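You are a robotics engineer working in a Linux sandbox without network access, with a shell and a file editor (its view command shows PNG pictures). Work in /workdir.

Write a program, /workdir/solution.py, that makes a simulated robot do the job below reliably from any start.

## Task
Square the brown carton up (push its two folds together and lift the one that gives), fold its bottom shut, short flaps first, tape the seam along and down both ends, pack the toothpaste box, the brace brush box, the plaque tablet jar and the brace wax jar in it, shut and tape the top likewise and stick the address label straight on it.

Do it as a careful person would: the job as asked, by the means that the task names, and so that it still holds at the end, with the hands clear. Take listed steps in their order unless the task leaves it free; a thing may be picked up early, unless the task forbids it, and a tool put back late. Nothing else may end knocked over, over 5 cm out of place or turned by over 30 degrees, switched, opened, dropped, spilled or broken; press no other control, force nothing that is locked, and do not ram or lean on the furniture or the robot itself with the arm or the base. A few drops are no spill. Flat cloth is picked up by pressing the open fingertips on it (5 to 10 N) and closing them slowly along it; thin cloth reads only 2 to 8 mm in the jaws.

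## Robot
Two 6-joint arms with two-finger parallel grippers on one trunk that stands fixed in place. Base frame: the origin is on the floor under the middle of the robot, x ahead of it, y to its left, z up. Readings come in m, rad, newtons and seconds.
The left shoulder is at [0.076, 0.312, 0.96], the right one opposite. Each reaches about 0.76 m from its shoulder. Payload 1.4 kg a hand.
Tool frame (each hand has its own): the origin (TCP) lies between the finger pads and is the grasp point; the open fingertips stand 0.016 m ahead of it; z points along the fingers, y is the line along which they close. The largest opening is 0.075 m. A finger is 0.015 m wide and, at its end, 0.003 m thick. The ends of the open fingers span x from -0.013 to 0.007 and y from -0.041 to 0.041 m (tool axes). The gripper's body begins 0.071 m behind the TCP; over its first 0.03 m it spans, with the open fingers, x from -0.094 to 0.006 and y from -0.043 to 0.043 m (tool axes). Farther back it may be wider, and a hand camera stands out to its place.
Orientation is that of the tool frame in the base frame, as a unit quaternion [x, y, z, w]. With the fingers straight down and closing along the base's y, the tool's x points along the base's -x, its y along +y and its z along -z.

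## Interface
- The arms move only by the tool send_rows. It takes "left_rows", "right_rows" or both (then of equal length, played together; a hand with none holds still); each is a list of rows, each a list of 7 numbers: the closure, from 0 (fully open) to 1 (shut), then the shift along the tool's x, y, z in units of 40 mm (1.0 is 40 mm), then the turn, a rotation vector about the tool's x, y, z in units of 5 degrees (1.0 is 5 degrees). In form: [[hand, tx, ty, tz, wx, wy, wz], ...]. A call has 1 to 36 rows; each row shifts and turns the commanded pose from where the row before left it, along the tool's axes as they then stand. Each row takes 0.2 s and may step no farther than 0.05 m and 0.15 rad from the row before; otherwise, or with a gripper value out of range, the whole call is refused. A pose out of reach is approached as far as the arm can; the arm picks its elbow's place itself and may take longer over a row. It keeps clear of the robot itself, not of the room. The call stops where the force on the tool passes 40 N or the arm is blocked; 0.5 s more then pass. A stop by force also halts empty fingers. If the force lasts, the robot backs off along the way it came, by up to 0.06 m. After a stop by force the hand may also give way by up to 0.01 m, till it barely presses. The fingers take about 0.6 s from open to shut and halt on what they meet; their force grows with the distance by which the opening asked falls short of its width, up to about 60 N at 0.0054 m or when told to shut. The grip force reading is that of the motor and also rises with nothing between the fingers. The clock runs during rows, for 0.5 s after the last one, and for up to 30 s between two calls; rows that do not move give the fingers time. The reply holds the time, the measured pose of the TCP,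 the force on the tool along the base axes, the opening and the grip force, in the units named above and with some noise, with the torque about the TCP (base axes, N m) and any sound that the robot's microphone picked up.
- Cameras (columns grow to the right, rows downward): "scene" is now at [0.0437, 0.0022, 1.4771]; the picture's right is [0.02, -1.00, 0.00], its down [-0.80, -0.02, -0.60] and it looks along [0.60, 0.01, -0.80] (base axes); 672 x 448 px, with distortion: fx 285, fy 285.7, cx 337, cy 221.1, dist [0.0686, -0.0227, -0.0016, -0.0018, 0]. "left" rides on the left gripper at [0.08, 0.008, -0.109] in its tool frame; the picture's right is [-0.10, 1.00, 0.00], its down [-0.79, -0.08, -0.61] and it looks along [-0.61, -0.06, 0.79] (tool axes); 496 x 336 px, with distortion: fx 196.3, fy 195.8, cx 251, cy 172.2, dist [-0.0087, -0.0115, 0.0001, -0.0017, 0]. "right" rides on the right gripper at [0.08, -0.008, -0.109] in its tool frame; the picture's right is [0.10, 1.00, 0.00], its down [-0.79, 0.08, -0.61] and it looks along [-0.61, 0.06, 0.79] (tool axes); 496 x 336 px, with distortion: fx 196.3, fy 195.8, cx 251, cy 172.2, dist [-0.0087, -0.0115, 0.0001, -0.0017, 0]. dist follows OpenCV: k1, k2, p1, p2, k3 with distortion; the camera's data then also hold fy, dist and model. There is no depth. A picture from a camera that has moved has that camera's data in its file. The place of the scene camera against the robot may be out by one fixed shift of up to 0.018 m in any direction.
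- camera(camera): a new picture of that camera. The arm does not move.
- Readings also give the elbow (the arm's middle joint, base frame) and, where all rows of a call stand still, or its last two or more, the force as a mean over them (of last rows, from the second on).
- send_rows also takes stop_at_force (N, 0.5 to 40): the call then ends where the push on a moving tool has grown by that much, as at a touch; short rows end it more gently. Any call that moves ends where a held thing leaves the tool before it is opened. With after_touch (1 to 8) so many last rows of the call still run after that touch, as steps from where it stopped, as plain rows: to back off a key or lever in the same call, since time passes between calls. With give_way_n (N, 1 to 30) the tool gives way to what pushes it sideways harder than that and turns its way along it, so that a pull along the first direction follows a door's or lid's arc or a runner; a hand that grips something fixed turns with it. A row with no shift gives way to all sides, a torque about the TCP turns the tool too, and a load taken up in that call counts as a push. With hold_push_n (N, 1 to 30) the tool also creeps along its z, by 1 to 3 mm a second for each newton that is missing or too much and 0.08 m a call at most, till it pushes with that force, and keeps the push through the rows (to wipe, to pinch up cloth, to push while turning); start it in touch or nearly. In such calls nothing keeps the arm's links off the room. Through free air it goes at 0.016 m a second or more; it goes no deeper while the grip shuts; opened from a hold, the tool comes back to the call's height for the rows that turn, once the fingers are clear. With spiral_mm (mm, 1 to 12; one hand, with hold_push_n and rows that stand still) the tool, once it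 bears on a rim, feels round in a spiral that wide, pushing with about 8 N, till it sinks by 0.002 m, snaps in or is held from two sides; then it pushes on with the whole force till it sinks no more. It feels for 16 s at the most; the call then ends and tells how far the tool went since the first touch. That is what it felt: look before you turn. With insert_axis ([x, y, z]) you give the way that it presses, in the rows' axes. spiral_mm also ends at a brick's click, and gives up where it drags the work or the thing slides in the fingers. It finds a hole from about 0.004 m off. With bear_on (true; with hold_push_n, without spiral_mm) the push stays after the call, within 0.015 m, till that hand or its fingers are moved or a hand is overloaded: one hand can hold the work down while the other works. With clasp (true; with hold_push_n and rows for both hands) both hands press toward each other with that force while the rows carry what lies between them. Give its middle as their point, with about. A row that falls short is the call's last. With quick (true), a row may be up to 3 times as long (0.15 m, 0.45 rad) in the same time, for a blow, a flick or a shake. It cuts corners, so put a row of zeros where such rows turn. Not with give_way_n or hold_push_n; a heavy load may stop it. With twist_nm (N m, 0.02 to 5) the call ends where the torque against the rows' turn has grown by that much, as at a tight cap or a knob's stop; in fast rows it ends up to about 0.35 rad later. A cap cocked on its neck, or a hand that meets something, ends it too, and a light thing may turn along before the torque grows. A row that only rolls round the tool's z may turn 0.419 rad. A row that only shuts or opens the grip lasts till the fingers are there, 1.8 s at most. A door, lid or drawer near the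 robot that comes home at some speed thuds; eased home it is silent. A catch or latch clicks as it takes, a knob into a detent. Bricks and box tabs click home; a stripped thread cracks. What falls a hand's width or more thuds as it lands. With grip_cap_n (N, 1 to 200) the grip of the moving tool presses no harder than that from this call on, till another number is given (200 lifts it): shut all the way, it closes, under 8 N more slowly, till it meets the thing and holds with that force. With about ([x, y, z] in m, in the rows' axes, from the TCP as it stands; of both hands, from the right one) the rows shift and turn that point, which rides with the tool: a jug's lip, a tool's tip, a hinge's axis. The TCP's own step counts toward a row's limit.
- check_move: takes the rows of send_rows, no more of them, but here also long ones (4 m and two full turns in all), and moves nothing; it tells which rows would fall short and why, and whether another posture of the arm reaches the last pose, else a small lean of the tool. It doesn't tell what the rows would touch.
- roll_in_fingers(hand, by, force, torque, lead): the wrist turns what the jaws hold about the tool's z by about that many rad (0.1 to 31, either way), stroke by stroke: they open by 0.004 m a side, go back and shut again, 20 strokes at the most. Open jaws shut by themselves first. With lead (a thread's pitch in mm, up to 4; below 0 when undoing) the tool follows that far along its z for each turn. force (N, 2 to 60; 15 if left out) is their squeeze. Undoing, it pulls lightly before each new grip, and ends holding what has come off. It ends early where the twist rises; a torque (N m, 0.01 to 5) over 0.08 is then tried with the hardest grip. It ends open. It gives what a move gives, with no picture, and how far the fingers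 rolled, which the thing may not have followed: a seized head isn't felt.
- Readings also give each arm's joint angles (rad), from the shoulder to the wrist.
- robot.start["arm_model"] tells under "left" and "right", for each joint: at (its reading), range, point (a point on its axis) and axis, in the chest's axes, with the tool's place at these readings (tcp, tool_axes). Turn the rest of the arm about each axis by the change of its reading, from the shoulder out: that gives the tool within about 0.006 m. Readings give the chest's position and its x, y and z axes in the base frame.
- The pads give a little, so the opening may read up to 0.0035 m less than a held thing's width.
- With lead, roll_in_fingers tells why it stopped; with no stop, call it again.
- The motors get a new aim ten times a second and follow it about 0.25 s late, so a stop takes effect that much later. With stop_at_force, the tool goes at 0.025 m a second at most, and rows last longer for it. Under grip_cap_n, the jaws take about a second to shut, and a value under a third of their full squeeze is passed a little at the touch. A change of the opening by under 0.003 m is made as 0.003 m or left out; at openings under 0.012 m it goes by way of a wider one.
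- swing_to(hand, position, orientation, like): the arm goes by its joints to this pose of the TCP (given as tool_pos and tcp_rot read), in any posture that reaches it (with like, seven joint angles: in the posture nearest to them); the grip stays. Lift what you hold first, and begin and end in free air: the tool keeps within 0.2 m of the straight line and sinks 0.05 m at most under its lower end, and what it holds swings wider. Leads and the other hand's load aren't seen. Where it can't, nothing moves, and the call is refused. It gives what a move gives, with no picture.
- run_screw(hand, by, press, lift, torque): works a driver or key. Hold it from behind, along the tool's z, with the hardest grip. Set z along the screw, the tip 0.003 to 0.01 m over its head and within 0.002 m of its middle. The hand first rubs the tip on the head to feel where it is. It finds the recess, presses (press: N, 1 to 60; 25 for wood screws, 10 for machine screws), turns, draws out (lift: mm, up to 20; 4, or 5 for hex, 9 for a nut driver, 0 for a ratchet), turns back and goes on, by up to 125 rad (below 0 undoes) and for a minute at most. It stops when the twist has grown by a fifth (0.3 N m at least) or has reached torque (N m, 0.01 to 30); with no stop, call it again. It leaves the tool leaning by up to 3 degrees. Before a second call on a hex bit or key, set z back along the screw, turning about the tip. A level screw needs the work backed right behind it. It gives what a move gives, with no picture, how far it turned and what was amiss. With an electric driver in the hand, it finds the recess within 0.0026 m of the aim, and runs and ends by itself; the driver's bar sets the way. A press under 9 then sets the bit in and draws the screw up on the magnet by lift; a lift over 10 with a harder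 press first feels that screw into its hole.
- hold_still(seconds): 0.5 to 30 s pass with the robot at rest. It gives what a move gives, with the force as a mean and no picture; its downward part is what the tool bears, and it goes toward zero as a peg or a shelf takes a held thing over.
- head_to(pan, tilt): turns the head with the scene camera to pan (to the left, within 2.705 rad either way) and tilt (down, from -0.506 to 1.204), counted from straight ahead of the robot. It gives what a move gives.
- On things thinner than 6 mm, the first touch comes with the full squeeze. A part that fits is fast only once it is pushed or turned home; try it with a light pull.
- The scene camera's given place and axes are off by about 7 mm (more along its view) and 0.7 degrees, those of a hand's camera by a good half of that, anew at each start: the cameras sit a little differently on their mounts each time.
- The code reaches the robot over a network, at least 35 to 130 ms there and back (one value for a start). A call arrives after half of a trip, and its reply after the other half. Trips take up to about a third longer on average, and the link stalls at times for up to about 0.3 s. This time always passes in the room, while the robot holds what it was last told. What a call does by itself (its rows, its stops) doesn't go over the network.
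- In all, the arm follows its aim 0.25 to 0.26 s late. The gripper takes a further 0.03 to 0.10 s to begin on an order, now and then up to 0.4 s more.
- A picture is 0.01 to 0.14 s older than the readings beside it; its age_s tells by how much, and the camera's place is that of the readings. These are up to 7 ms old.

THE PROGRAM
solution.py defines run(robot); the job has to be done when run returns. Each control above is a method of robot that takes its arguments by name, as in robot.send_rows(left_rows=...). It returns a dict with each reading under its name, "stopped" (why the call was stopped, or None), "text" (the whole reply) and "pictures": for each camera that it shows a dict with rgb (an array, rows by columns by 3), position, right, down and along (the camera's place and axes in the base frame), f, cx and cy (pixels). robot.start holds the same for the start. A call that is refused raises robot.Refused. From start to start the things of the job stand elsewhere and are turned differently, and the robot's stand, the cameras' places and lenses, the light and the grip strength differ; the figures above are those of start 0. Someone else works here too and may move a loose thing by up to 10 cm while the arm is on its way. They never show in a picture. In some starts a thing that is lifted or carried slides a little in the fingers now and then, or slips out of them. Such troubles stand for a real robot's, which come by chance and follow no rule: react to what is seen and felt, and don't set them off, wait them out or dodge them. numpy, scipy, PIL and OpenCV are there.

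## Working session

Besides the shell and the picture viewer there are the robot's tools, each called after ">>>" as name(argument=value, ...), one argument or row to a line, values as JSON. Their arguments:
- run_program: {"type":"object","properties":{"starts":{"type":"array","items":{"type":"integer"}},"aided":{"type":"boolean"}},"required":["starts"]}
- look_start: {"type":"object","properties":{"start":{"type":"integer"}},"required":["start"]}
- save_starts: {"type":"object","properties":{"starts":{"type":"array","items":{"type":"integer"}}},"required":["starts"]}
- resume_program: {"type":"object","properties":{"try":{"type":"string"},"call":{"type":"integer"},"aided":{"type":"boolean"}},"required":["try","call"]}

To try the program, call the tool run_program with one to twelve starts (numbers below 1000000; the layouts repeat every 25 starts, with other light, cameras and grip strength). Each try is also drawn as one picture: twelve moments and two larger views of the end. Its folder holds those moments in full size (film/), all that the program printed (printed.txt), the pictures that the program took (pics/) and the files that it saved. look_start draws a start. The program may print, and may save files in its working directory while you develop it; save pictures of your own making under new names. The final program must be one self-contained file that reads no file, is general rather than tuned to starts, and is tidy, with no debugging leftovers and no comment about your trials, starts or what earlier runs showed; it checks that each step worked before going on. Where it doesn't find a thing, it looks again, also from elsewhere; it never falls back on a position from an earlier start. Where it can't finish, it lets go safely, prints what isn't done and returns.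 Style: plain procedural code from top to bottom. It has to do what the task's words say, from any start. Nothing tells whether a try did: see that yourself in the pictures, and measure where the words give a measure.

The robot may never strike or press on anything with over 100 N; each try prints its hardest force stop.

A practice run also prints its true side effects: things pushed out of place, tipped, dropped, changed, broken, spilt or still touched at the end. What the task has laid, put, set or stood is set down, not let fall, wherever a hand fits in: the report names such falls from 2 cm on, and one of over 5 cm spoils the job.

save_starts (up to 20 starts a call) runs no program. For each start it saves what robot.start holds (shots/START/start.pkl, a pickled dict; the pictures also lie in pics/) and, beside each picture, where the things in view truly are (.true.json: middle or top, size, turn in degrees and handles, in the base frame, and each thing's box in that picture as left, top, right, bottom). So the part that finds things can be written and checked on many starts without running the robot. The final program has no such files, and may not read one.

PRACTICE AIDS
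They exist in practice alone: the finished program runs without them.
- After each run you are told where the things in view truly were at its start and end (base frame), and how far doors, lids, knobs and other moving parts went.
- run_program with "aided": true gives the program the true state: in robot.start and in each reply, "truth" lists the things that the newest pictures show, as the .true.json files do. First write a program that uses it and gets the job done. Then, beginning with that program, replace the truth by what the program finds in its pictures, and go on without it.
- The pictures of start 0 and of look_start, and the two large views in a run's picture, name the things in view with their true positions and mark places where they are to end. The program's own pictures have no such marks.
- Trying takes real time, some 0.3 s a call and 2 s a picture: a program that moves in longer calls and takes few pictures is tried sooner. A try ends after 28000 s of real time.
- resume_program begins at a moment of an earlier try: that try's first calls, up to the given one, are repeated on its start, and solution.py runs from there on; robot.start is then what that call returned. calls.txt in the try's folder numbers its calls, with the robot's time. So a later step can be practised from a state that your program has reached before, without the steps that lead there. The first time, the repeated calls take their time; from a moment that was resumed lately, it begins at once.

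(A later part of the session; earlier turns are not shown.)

View /workdir/tmp/m.png

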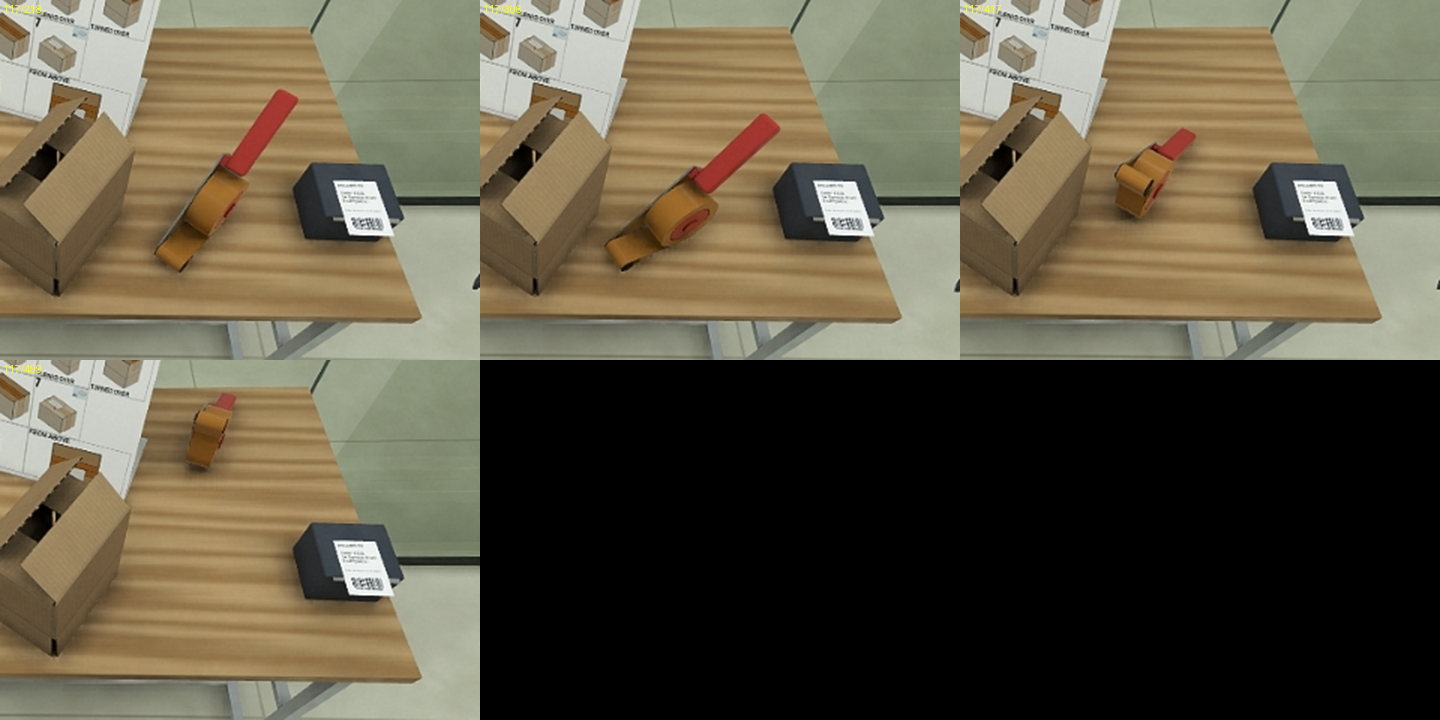

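```bash
cd /workdir && wc -l dev/core.py dev/job.py && ls tools tmp | head -100
```

```text
  553 dev/core.py
 1369 dev/job.py
 1922 total
tmp:
G.npy
a.py
a1.py
a2.py
a3.py
a4.py
a5.py
c1.py
c2.py
clean.py
clean1.py
clean2.py
core_87.py
core_94.py
core_98.py
core_before_seat.py
d1.py
d2.py
d3.py
dl.sh
dropped.py
e.py
ends.py
f1.py
f2.py
final.py
g.py
h.py
job_87.py
job_94.py
job_98.py
job_before_seat.py
last.py
m.png
m3.png
m4.png
m5.png
ortho.py
res.pkl
s1.py
seat.py
t.py
t1.py
t2.py
t20.py
t21.py
t3.py
t_items.py
t_pack.py
v1.py

tools:
ed.py
final.py
hp.py
last.py
mk.py
mk2.py
montage.py
ortho.py
sum.py
```

```bash
cd /workdir && cat dev/core.py
```

```text
"""Square up a flat carton, tape its bottom, pack it, tape its top and label it.

Poses are (position, rotation matrix) in a calibrated frame in which the table top is level.
The carton's own axes are v (across the seam), u (along the seam) and w (toward the flaps being worked).
"""
import re
from contextlib import suppress
from types import SimpleNamespace

import cv2
import numpy as np
from scipy.linalg import block_diag
from scipy.ndimage import gaussian_filter1d, map_coordinates, maximum_filter1d, uniform_filter1d
from scipy.optimize import least_squares
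from scipy.spatial.transform import Rotation

S = SimpleNamespace()
SIDES = ("left", "right")
TABLE = 0.74
JAWS = 0.075
TIP = 0.016


class Trouble(Exception):
    """A step did not work out."""


def require(condition, what):
    if not condition:
        raise Trouble(what)


# ---------------------------------------------------------------- geometry

def V(*values):
    return np.array(values, float)


X, Y, Z = np.eye(3)
DOWN = np.diag([-1.0, 1.0, -1.0])


def size(v):
    return float(np.linalg.norm(v))


def unit(v):
    return np.asarray(v, float) / size(v)


def sin(degrees):
    return np.sin(np.radians(degrees))


def cos(degrees):
    return np.cos(np.radians(degrees))


def heading(v):
    return float(np.degrees(np.arctan2(v[1], v[0])))


def wrap(degrees, period=360):
    return (degrees + period / 2) % period - period / 2


def rot(axis, degrees):
    K = np.array([[0, -axis[2], axis[1]], [axis[2], 0, -axis[0]], [-axis[1], axis[0], 0]])
    return np.eye(3) + sin(degrees) * K + (1 - cos(degrees)) * K @ K


def rz(degrees):
    return rot(Z, degrees)


def turned(vector):
    return Rotation.from_rotvec(vector, degrees=True).as_matrix()


def turn_of(R):
    return Rotation.from_matrix(R).as_rotvec(degrees=True)


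def lean(azimuth, tilt, roll=0):
    """Fingers down, then tilted to point toward the azimuth, then rolled about themselves."""
    return rz(azimuth) @ rot(Y, -tilt) @ DOWN @ rz(roll)


def on_table(p, height=0.0):
    return V(p[0], p[1], TABLE + height)


def between(a, b, share, pivot):
    """A pose part way from a to b, such that the tool's point pivot goes straight."""
    R = a[1] @ turned(share * turn_of(a[1].T @ b[1]))
    return (1 - share) * (a[0] + a[1] @ pivot) + share * (b[0] + b[1] @ pivot) - R @ pivot, R


# ---------------------------------------------------------------- the arms' kinematics

LIMITS = np.array([[-148, 173], [-88, 118], [24, 175], [-88, 88], [2, 178], [-118, 118]])
STIFFNESS = np.radians([80, 80, 80, 10, 10, 10])
MIRROR = {"left": -1, "right": 1}
UPPER_ARM, FOREARM, ELBOW_KINK = 0.264, 0.2523, 13.76


def joints(side, p, R):
    """Joint angles in degrees that put the TCP at this pose."""
    s = MIRROR[side]
    wrist = p - 0.1663 * R[:, 2] - 0.044 * R[:, 0] - V(0.06, -0.3 * s, 0.96)
    azimuth = heading(wrist)
    ahead, normal = rz(azimuth).T[:2]
    pitch = wrap(heading([R[:, 2] @ ahead, -R[2, 2]]) - 65) + 65
    below = np.cross(normal, ahead * cos(pitch) - Z * sin(pitch))
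    a, b = wrist @ ahead - 0.02 - 0.074 * cos(pitch), wrist[2] + 0.074 * sin(pitch)
    bend = np.degrees(np.arccos(np.clip((a * a + b * b - UPPER_ARM ** 2 - FOREARM ** 2) / (2 * UPPER_ARM * FOREARM), -1, 1)))
    shoulder = heading([b, a]) - heading([UPPER_ARM + FOREARM * cos(bend), FOREARM * sin(bend)])
    elbow = bend + ELBOW_KINK
    return V(s * azimuth, shoulder, elbow, pitch + 90 - shoulder - elbow,
             90 - s * np.degrees(np.arcsin(np.clip(R[:, 2] @ normal, -1, 1))),
             s * heading([R[:, 0] @ below, R[:, 0] @ np.cross(R[:, 2], below)]))


def links(side, q):
    """TCP position, TCP rotation, and a point on and the direction of each joint's axis."""
    s = MIRROR[side]
    A1 = rz(s * q[0])
    A2 = A1 @ rot(Y, q[1])
    A3 = A2 @ rot(Y, q[2] - 90)
    A4 = A3 @ rot(Y, q[3])
    A5 = A4 @ rz(s * (90 - q[4]))
    R = A5 @ rot(X, s * q[5]) @ rot(Y, 90)
    points = np.cumsum([V(0.06, -0.3 * s, 0.96), A1 @ V(0.02, 0, 0), A2 @ V(0, 0, UPPER_ARM),
                        A3 @ V(0.245, 0, 0.06), A4 @ V(0.074, 0, 0), np.zeros(3)], axis=0)
    axes = np.array([s * Z, A1[:, 1], A1[:, 1], A1[:, 1], -s * A4[:, 2], s * A5[:, 0]])
    return points[-1] + R @ V(0.044, 0, 0.1663), R, points, axes


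def bent(side, p, R, change):
    """The pose after the joints have turned by a further small change."""
    q = joints(side, p, R)
    (a, A), (b, B) = links(side, q)[:2], links(side, q + change)[:2]
    return p + b - a, B @ A.T @ R


# The calibration vector: shift and turn of the scene camera, then for each arm its joint offsets,
# the shift of its foot, and shift and turn of its camera. What is known of the thing in view follows.
FIRST = {"left": 6, "right": 21}
DOUBT = np.r_[[0.009] * 3, [0.5] * 3, np.tile(np.r_[[0.25] * 3, [2.2] * 3, [0.006] * 3, [0.0035] * 3, [0.22] * 3], 2)]
N = len(DOUBT)


def true_pose(side, p, R, x=None):
    x = (S.x if x is None else x)[FIRST[side]:]
    p, R = bent(side, p, R, x[:6])
    return p + x[6:9], R


def motor_pose(side, p, R):
    x = S.x[FIRST[side]:]
    return bent(side, p - x[6:9], R, -x[:6])


def room(side, p, R):
    """Degrees left to the nearest joint limit, with nearness to the robot's trunk counted likewise."""
    p, R = motor_pose(side, p, R)
    q = joints(side, p, R)
    camera, back, forearm = p + R @ V(0.088, 0, -0.118), p + R @ V(-0.094, 0, -0.085), links(side, q)[2][3]
    parts = (camera, 0.18, 0.88), (back, 0.205, 0.9), (forearm, 0.21, 0.92), (forearm, 0.17, 0.96)
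    trunk = min(max(point[0] - ahead, point[2] - above) for point, ahead, above in parts)
    return min((q - LIMITS[:, 0]).min(), (LIMITS[:, 1] - q).min(), 500 * trunk)


def reachable(side, p, R):
    """This pose, or else the one that keeps the working point's place and leans as little as the joints' limits need."""
    def misfit(q):
        a, A = links(side, q)[:2]
        return np.r_[2000 * (a - p + (A - R) @ S.pivot[side]), turn_of(R.T @ A)]

    q, (low, high) = joints(side, p, R), (LIMITS + [2, -2]).T
    if (low <= q).all() and (q <= high).all():
        return p, R
    return links(side, least_squares(misfit, np.clip(q, low + 1, high - 1), bounds=(low, high), max_nfev=30).x)[:2]


def loaded(side, p, R, *loads):
    """The aim at which the soft arm stands at (p, R) while it exerts the (force, point) loads."""
    points, axes = links(side, joints(side, p, R))[2:]
    torque = sum(np.cross(axes, point - points) @ force for force, point in loads)
    return bent(side, p, R, torque / STIFFNESS)


def at(side, point, R, force=None, gap=None):
    """A way point with the fingertips at a point, pushing with a force, and the jaws this far apart."""
    p = point - R[:, 2] * TIP
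    if force is not None:
        p, R = loaded(side, p, R, (V(*force), point))
    return p, R, gap


# ---------------------------------------------------------------- moving

REST = {side: (V(0.24, -0.46 * s, 1.0), rz(-35 * s) @ DOWN) for side, s in MIRROR.items()}


def read_pose(side):
    return V(*S.reply[side + "_tool_pos"]), Rotation.from_quat(S.reply[side + "_tcp_rot"]).as_matrix()


def pose(side):
    return true_pose(side, *read_pose(side))


def aim(side):
    return true_pose(side, *S.aim[side])


def tips(side):
    p, R = pose(side)
    return p + R[:, 2] * TIP


def opening(side):
    return S.reply[side + "_gripper_width"]


def short_steps(paths):
    """The paths with further poses put in wherever a step is longer than a row may be."""
    now, steps = dict(S.aim), {side: [] for side in paths}
    for stage in zip(*paths.values()):
        count = 1 + int(max(max(size(p - now[side][0]) / 0.048, size(turn_of(now[side][1].T @ R)) / 8.4)
                            for side, (p, R, _) in zip(paths, stage)))
        for side, (p, R, gap) in zip(paths, stage):
            steps[side] += [(*between(now[side], (p, R), k / count, np.zeros(3)), gap) for k in range(1, count + 1)]
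            now[side] = p, R
    return steps


def play(paths, excuses=3, **options):
    """Send equally long paths of (position, rotation, gap), as the motors reckon them, for one or both hands.

    The path goes on after a row that fell a little short, and after empty fingers have brushed something.
    """
    paths = short_steps(paths)
    for first in range(0, max(map(len, paths.values())), 36):
        rows, ends = {}, {}
        for side, path in paths.items():
            p, R = S.aim[side]
            rows[side + "_rows"] = []
            for q, Q, gap in path[first:first + 36]:
                row = [1 - gap / JAWS, *(R.T @ (q - p) / 0.04), *(turn_of(R.T @ Q) / 5)]
                rows[side + "_rows"].append([float(value) for value in row])
                p, R = q, Q
            ends[side] = (p, R), gap
        try:
            S.reply = S.robot.send_rows(**rows, **options)
        except S.robot.Refused as reason:
            raise Trouble(f"a move was refused ({reason})")
        text, stopped = S.reply["text"], S.reply["stopped"]
        S.heard += re.findall(r"\b(rip|snap)\b", text)
        cut = stopped or ("out of reach" in text and "out of reach")
        for side, (end, gap) in ends.items():
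            S.aim[side], S.gap[side] = read_pose(side) if cut else end, gap
        if cut:
            short = re.search(r"row (\d+) \(.*short by ([\d.]+) m", text)
            emptied = re.search(r"row (\d+) \((\w+) hand\): the held thing left", cut)
            if excuses and short and not stopped and float(short[2]) < 0.015:
                done = int(short[1])
            elif excuses and emptied and not S.held[emptied[2]]:
                done = int(emptied[1]) - 1
            else:
                if emptied and opening(emptied[2]) < 0.015:
                    S.held[emptied[2]] = None
                raise Trouble(f"a move was cut short ({cut})")
            return play({side: path[first + done:] or path[-1:] for side, path in paths.items()}, excuses - 1, **options)


def travel(ways, leg, wait, options):
    """Lead the hands through their way points together; leg says how one leads to the next. Jaws that hold a thing stay shut."""
    ways = {side: way if isinstance(way, list) else [way] for side, way in ways.items() if way is not None}
    now = {side: (*aim(side), S.gap[side]) for side in ways}
    paths = {side: [] for side in ways}
    for i in range(max(map(len, ways.values()))):
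        legs = {}
        for side, way in ways.items():
            goal = (*way[min(i, len(way) - 1)][:2 if S.held[side] else 3], None)
            goal = tuple(old if new is None else new for old, new in zip(now[side], goal))
            legs[side], now[side] = leg(side, now[side], goal), goal
        count = max(int(steps) + 1 for steps, _ in legs.values())
        for side, (_, place) in legs.items():
            poses = [reachable(side, *motor_pose(side, *place(k / count))) for k in range(1, count + 1)]
            paths[side] += [(p, R, now[side][2]) for p, R in poses]
    play({side: path + path[-1:] * wait for side, path in paths.items()}, **options)


def go(left=None, right=None, step=0.04, turn=7.0, wait=0, **options):
    """Straight lines of each hand's working point, by at most step metres and turn degrees a row."""
    def leg(side, a, b):
        pivot = S.pivot[side]
        shift = max(size(b[0] + b[1] @ pivot - a[0] - a[1] @ pivot), size(b[0] - a[0]))
        return max(shift / step, size(turn_of(a[1].T @ b[1])) / turn), lambda f: between(a, b, f, pivot)
    travel({"left": left, "right": right}, leg, wait, options)


def swing(left=None, right=None, wait=0, **options):
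    """Straight lines in joint space, for long ways through free air."""
    def leg(side, a, b):
        q, r = joints(side, *a[:2]), joints(side, *b[:2])
        way = [links(side, q + f * (r - q))[:2] for f in np.linspace(0, 1, 9)]
        steps = max(max(size(n[0] - m[0]) / 0.043, size(turn_of(m[1].T @ n[1])) / 7.5) for m, n in zip(way, way[1:]))
        return 8 * steps, lambda f: b[:2] if f == 1 else links(side, q + f * (r - q))[:2]
    travel({"left": left, "right": right}, leg, wait, options)


def grip(side, gap, cap=200, wait=3, thing=None):
    """Move the jaws alone, and note what they hold from now on."""
    S.held[side] = None
    try:
        go(**{side: (*aim(side), gap)}, wait=wait, grip_cap_n=cap)
    finally:
        S.held[side] = thing


def rest(*sides):
    """Straight up out of the work, then out of the scene camera's view."""
    ways = {}
    for side in sides or SIDES:
        p, R = aim(side)
        if size(p - REST[side][0]) > 0.02:
            high = [V(p[0], p[1], z) for z in np.arange(p[2], 0.985, 0.02) if room(side, V(p[0], p[1], z), R) > 0]
            ways[side] = [(high[-1] if high else p, R), REST[side]]
    if ways:
        swing(**ways)


# ---------------------------------------------------------------- seeing

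def camera_pose(name, picture, x):
    p, R = V(*picture["position"]), np.array([picture["right"], picture["down"], picture["along"]], float).T
    if name == "scene":
        return p + x[:3], turned(x[3:6]) @ R
    offset, mount = S.mount[name]
    R = R @ mount.T
    p, R = true_pose(name, p - R @ offset, R, x)
    x = x[FIRST[name]:]
    return p + R @ (offset + x[9:12]), R @ turned(x[12:15]) @ mount


def develop(name, picture):
    """The undistorted picture with its camera's calibrated pose. Its log colours make shading additive."""
    K = np.array([[picture["f"], 0, picture["cx"]], [0, picture["fy"], picture["cy"]], [0, 0, 1]])
    rgb = cv2.undistort(np.ascontiguousarray(picture["rgb"]), K, np.array(picture["dist"], float))
    p, R = camera_pose(name, picture, S.x)
    return SimpleNamespace(name=name, picture=picture, rgb=rgb, log=np.log(rgb.astype(np.float32) + 8), K=K, p=p, R=R)


def look(name):
    return develop(name, S.robot.camera(camera=name)["pictures"][name])


def pixels(view, points, camera=None):
    p, R = camera or (view.p, view.R)
    q = (points - p) @ R @ view.K.T
    return q[..., :2] / np.maximum(q[..., 2:], 1e-3)


def hidden(eye, points, quads):
    origin, a, b = quads[:, 0], quads[:, 1] - quads[:, 0], quads[:, 3] - quads[:, 0]
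    normal, rays = np.cross(a, b), points - eye
    t = ((origin - eye) * normal).sum(1) / (rays @ normal.T + 1e-12)
    hit = eye + t[..., None] * rays[:, None] - origin
    s, r = (hit * a).sum(2) / (a * a).sum(1), (hit * b).sum(2) / (b * b).sum(1)
    before = (t > 0) & ((1 - t) * np.linalg.norm(rays, axis=1)[:, None] > 0.004)
    return (before & (abs(s - 0.5) < 0.52) & (abs(r - 0.5) < 0.52)).any(1)


def outline(view, shape, z, spacing):
    """Samples on the visible edges: a function giving their pixels for any z, and their normals."""
    def camera(z):
        return view.p + z[:3], turned(z[3:6]) @ view.R

    def edges(z):
        quads = shape(z[6:])
        return quads.reshape(-1, 3), np.roll(quads, -1, 1).reshape(-1, 3)

    def place(z, ahead=0.0):
        a, b = edges(z)
        return pixels(view, a[i] + (f + ahead) * (b - a)[i], camera(z))

    (a, b), (eye, R) = edges(z), camera(z)
    counts = np.linalg.norm(a - b, axis=1) * view.K[0, 0] / np.linalg.norm((a + b) / 2 - eye, axis=1) / spacing
    counts = np.clip(counts, 1, 40).astype(int)
    i, f = np.repeat(np.arange(len(a)), counts), np.concatenate([(np.arange(k) + 0.5) / k for k in counts])[:, None]
    points, uv = a[i] + f * (b - a)[i], place(z)
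    keep = ~hidden(eye, points, shape(z[6:])) & ((points - eye) @ R[:, 2] > 0.03)
    keep &= (uv > 2).all(1) & (uv < V(*view.log.shape[1::-1]) - 3).all(1)
    i, f, uv = i[keep], f[keep], uv[keep]
    keep = ~np.triu(np.linalg.norm(uv[:, None] - uv, axis=2) < 0.6 * spacing, 1).any(0)
    i, f = i[keep], f[keep]
    along = place(z, 0.01) - place(z)
    return place, along[:, ::-1] * [1, -1] / np.linalg.norm(along, axis=1)[:, None]


def edge_strength(view, uv, normal, reach, brown):
    """Edge strength at each half pixel along each sample's normal, and where a gripper hides it."""
    across, along = np.arange(-reach - 6, reach + 6.1, 0.5), np.arange(-4, 5)
    grid = uv[:, None, None] + across[:, None, None] * normal[:, None, None] + along[:, None] * (normal[:, ::-1] * [1, -1])[:, None, None]
    colour = cv2.remap(view.log, grid.reshape(len(uv), -1, 2).astype(np.float32), None, cv2.INTER_LINEAR, borderValue=(2, 2, 2))
    colour = colour.reshape(len(uv), len(across), len(along), 3).mean(2)
    light, warmth = colour.mean(2), colour[..., 0] - colour[..., 2]
    both = np.stack([light, 2 * warmth], 2)
    steps = 2 * (gaussian_filter1d(both, 2, 1, order=1) - gaussian_filter1d(both, 5, 1, order=1))
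    lines = 3.5 * gaussian_filter1d(both, 2.2, 1, order=2)
    e = np.sqrt((steps ** 2 + lines ** 2).sum(2))
    e = e / (e + 1.5 * uniform_filter1d(np.minimum(e, 0.03), 41, 1) + 0.004)
    e = e ** 3 * (e >= maximum_filter1d(e, 7, 1))
    dark = maximum_filter1d((warmth < 0.2) & (light < 4.4), 11, 1) & brown
    if brown:
        e = np.where(dark, 0.012, e * maximum_filter1d((warmth > 0.25) & (warmth < 1.0), 15, 1))
    return e[:, 12:-12], dark[:, 12:-12]


def fit(view, shape, mean, covariance, brown=True):
    """Match a shape's edges to a picture.

    The unknowns z are a shift and a turn of the camera followed by the shape's parameters. Many guesses
    drawn from their prior climb to the nearest edges together and the best one is refined.
    """
    root, n = np.linalg.cholesky(covariance), len(mean)
    y, random = np.zeros(n), np.random.default_rng(0)
    for spread, blurs in ((1, (10, 7, 5, 3.5, 2.5, 2, 2)), (0.25, (5, 3.5, 2.5, 2, 1.5)), (0.05, (2, 1.5, 1.5))):
        z = mean + root @ y
        place, normal = outline(view, shape, z, 3.5 if view.name == "scene" else 6)
        if len(normal) < 15:
            return SimpleNamespace(z=mean, covariance=covariance, score=0, share=0, count=0)
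        uv = place(z)
        J = np.stack([((place(z + 0.05 * column) - uv) * normal).sum(1) / 0.05 for column in root.T], 1)
        JJ = (J[:, :, None] * J[:, None]).reshape(len(J), -1)
        reach = int(min(2.5 * spread * np.median(np.linalg.norm(J, axis=1)) + 6, 60))
        strength, dark = edge_strength(view, uv, normal, reach, brown)
        offsets, rows = np.arange(strength.shape[1]) / 2 - reach, np.arange(len(uv))
        count = int(300 * spread)
        guesses = spread * random.normal(size=(count, n)) * random.uniform(0.2, 1.2, (count, 1))
        for blur in blurs:
            mass, moment = (2.5 * blur * gaussian_filter1d(t, blur, 1, mode="constant") for t in (strength, strength * offsets))
            for _ in range(3):
                k = np.clip(np.rint(2 * (guesses @ J.T + reach)).astype(int), 0, len(offsets) - 1)
                near = mass[rows, k]
                weight = 1.2 * near / (near + 0.1) / blur ** 2
                information = (weight @ JJ).reshape(-1, n, n) + np.eye(n)
                pull = (weight * moment[rows, k] / (near + 1e-9)) @ J - y
                guesses = np.linalg.solve(information, pull[..., None])[..., 0]
        scores = 0.3 * np.log(1 + near / 0.1).sum(1) - ((guesses + y) ** 2).sum(1) / 2
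        best = np.argmax(scores)
        y = y + guesses[best]
    seen = ~dark[rows, k[best]]
    hits = int((near[best] > 0.12)[seen].sum())
    return SimpleNamespace(z=mean + root @ y, covariance=root @ np.linalg.solve(information[best], root.T),
                           score=scores[best], share=hits / max(seen.sum(), 1), count=hits)


def follow(doubt):
    """Begin to estimate a new thing whose parameters are zero within these doubts."""
    S.x = np.r_[S.x[:N], np.zeros(len(doubt))]
    S.P = block_diag(S.P[:N, :N], np.diag(np.square(doubt)))


def sight(view, shape, brown=True):
    """Fit the followed thing in a view. The result's x and P are what the estimate would become (a Kalman step)."""
    view.p, view.R = camera_pose(view.name, view.picture, S.x)
    H = block_diag(np.zeros((6, N)), np.eye(len(S.x) - N))
    for k in range(N):
        p, R = camera_pose(view.name, view.picture, S.x + 0.1 * DOUBT[k] * (np.arange(len(S.x)) == k))
        H[:6, k] = np.r_[p - view.p, turn_of(R @ view.R.T)] / (0.1 * DOUBT[k])
    noise = np.r_[[0.001] * 3, [0.05] * 3] if view.name == "scene" else np.r_[[0.0015] * 3, [0.25] * 3]
    prior = H @ S.P @ H.T + np.diag(np.r_[noise, np.full(len(S.x) - N, 1e-5)] ** 2)
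    mean = np.r_[np.zeros(6), S.x[N:]]
    result = fit(view, shape, mean, prior, brown)
    gain = np.linalg.solve(prior, H @ S.P).T
    result.x, result.P = S.x + gain @ (result.z - mean), S.P - gain @ (prior - result.covariance) @ gain.T
    return result


def believe(result):
    S.x, S.P = result.x, (result.P + result.P.T) / 2


def begin(robot):
    S.robot, S.reply, S.heard, S.taped = robot, robot.start, [], False
    S.x, S.P = np.zeros(N), np.diag(DOUBT ** 2)
    S.aim = {side: read_pose(side) for side in SIDES}
    S.gap, S.held = dict.fromkeys(SIDES, JAWS), dict.fromkeys(SIDES)
    S.pivot = {side: TIP * Z for side in SIDES}
    S.mount, S.tint, S.home = {}, {}, None
    S.box = carton(V(0.45, 0.03), 0, 178, lying=True)
    for side in SIDES:
        (p, R), picture = S.aim[side], robot.start["pictures"][side]
        axes = Rotation.from_matrix(np.array([picture["right"], picture["down"], picture["along"]], float).T).as_matrix()
        S.mount[side] = R.T @ (V(*picture["position"]) - p), R.T @ axes


# ---------------------------------------------------------------- the carton's shape

WIDTH, LENGTH, BOARD = 0.14, 0.2, 0.0035
HINGE = (0.0505, 0.0467)
FLAP = (0.0705, 0.072)


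def panels(skew, upper, lower):
    """Middle planes of walls and flaps in the carton's axes. upper: angles of the far, left, near and right flap."""
    a, b = WIDTH / 2 * V(sin(skew), cos(skew), 0), LENGTH / 2 * Y
    corners, quads = [a - b, a + b, b - a, -a - b], []
    for i in range(4):
        edge = unit(corners[(i + 1) % 4] - corners[i])
        inward, half = V(-edge[1], edge[0], 0), HINGE[i % 2] * Z
        p, q = corners[i] - inward * BOARD / 2, corners[(i + 1) % 4] - inward * BOARD / 2
        quads.append([p - half, q - half, q + half, p + half])
        p, q = p + 0.002 * edge, q - 0.002 * edge
        for sign, angle in ((1, upper[i]), (-1, lower)):
            flap = FLAP[i % 2] * (sign * Z * cos(angle) + inward * sin(angle))
            quads.append([p + sign * half, q + sign * half, q + sign * half + flap, p + sign * half + flap])
    return np.array(quads)


def changed(box, t):
    """The carton with its place, yaw, skew and flap angles changed by t."""
    return SimpleNamespace(c=box.c + V(t[0], t[1], 0), yaw=box.yaw + t[2], skew=box.skew + t[3],
                           upper=box.upper + t[4:8], lower=box.lower, lying=box.lying)


def carton_quads(box):
    """box.c is the middle of the face that it rests on."""
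    quads = panels(box.skew, box.upper, box.lower)
    if box.lying:
        quads = (quads - quads[6].mean(0)) @ rot(Y, -90).T + Z * BOARD / 2
    else:
        quads = quads + Z * (HINGE[0] + (BOARD / 2 if box.lower else FLAP[0]))
    return quads @ rz(box.yaw).T + box.c


def carton(c, yaw, skew, upper=(0, 0, 0, 0), lower=0, lying=False):
    return SimpleNamespace(c=on_table(c), yaw=yaw, skew=skew, upper=V(*upper), lower=lower, lying=lying)


def shape_of(box):
    """The panels whose edges show, as a function of the changes t. Of a shut top only the rim shows."""
    def quads(t):
        panel = carton_quads(changed(box, t))
        if box.upper.min() < 80:
            return panel
        walls = panel[::3] + V(0, 0, 1, 1)[:, None] * Z * (HINGE[0] + BOARD - V(*HINGE, *HINGE))[:, None, None]
        return np.r_[walls, panel[2::3][:0 if box.lower else 4], walls[None, :, 3]]
    return quads
```

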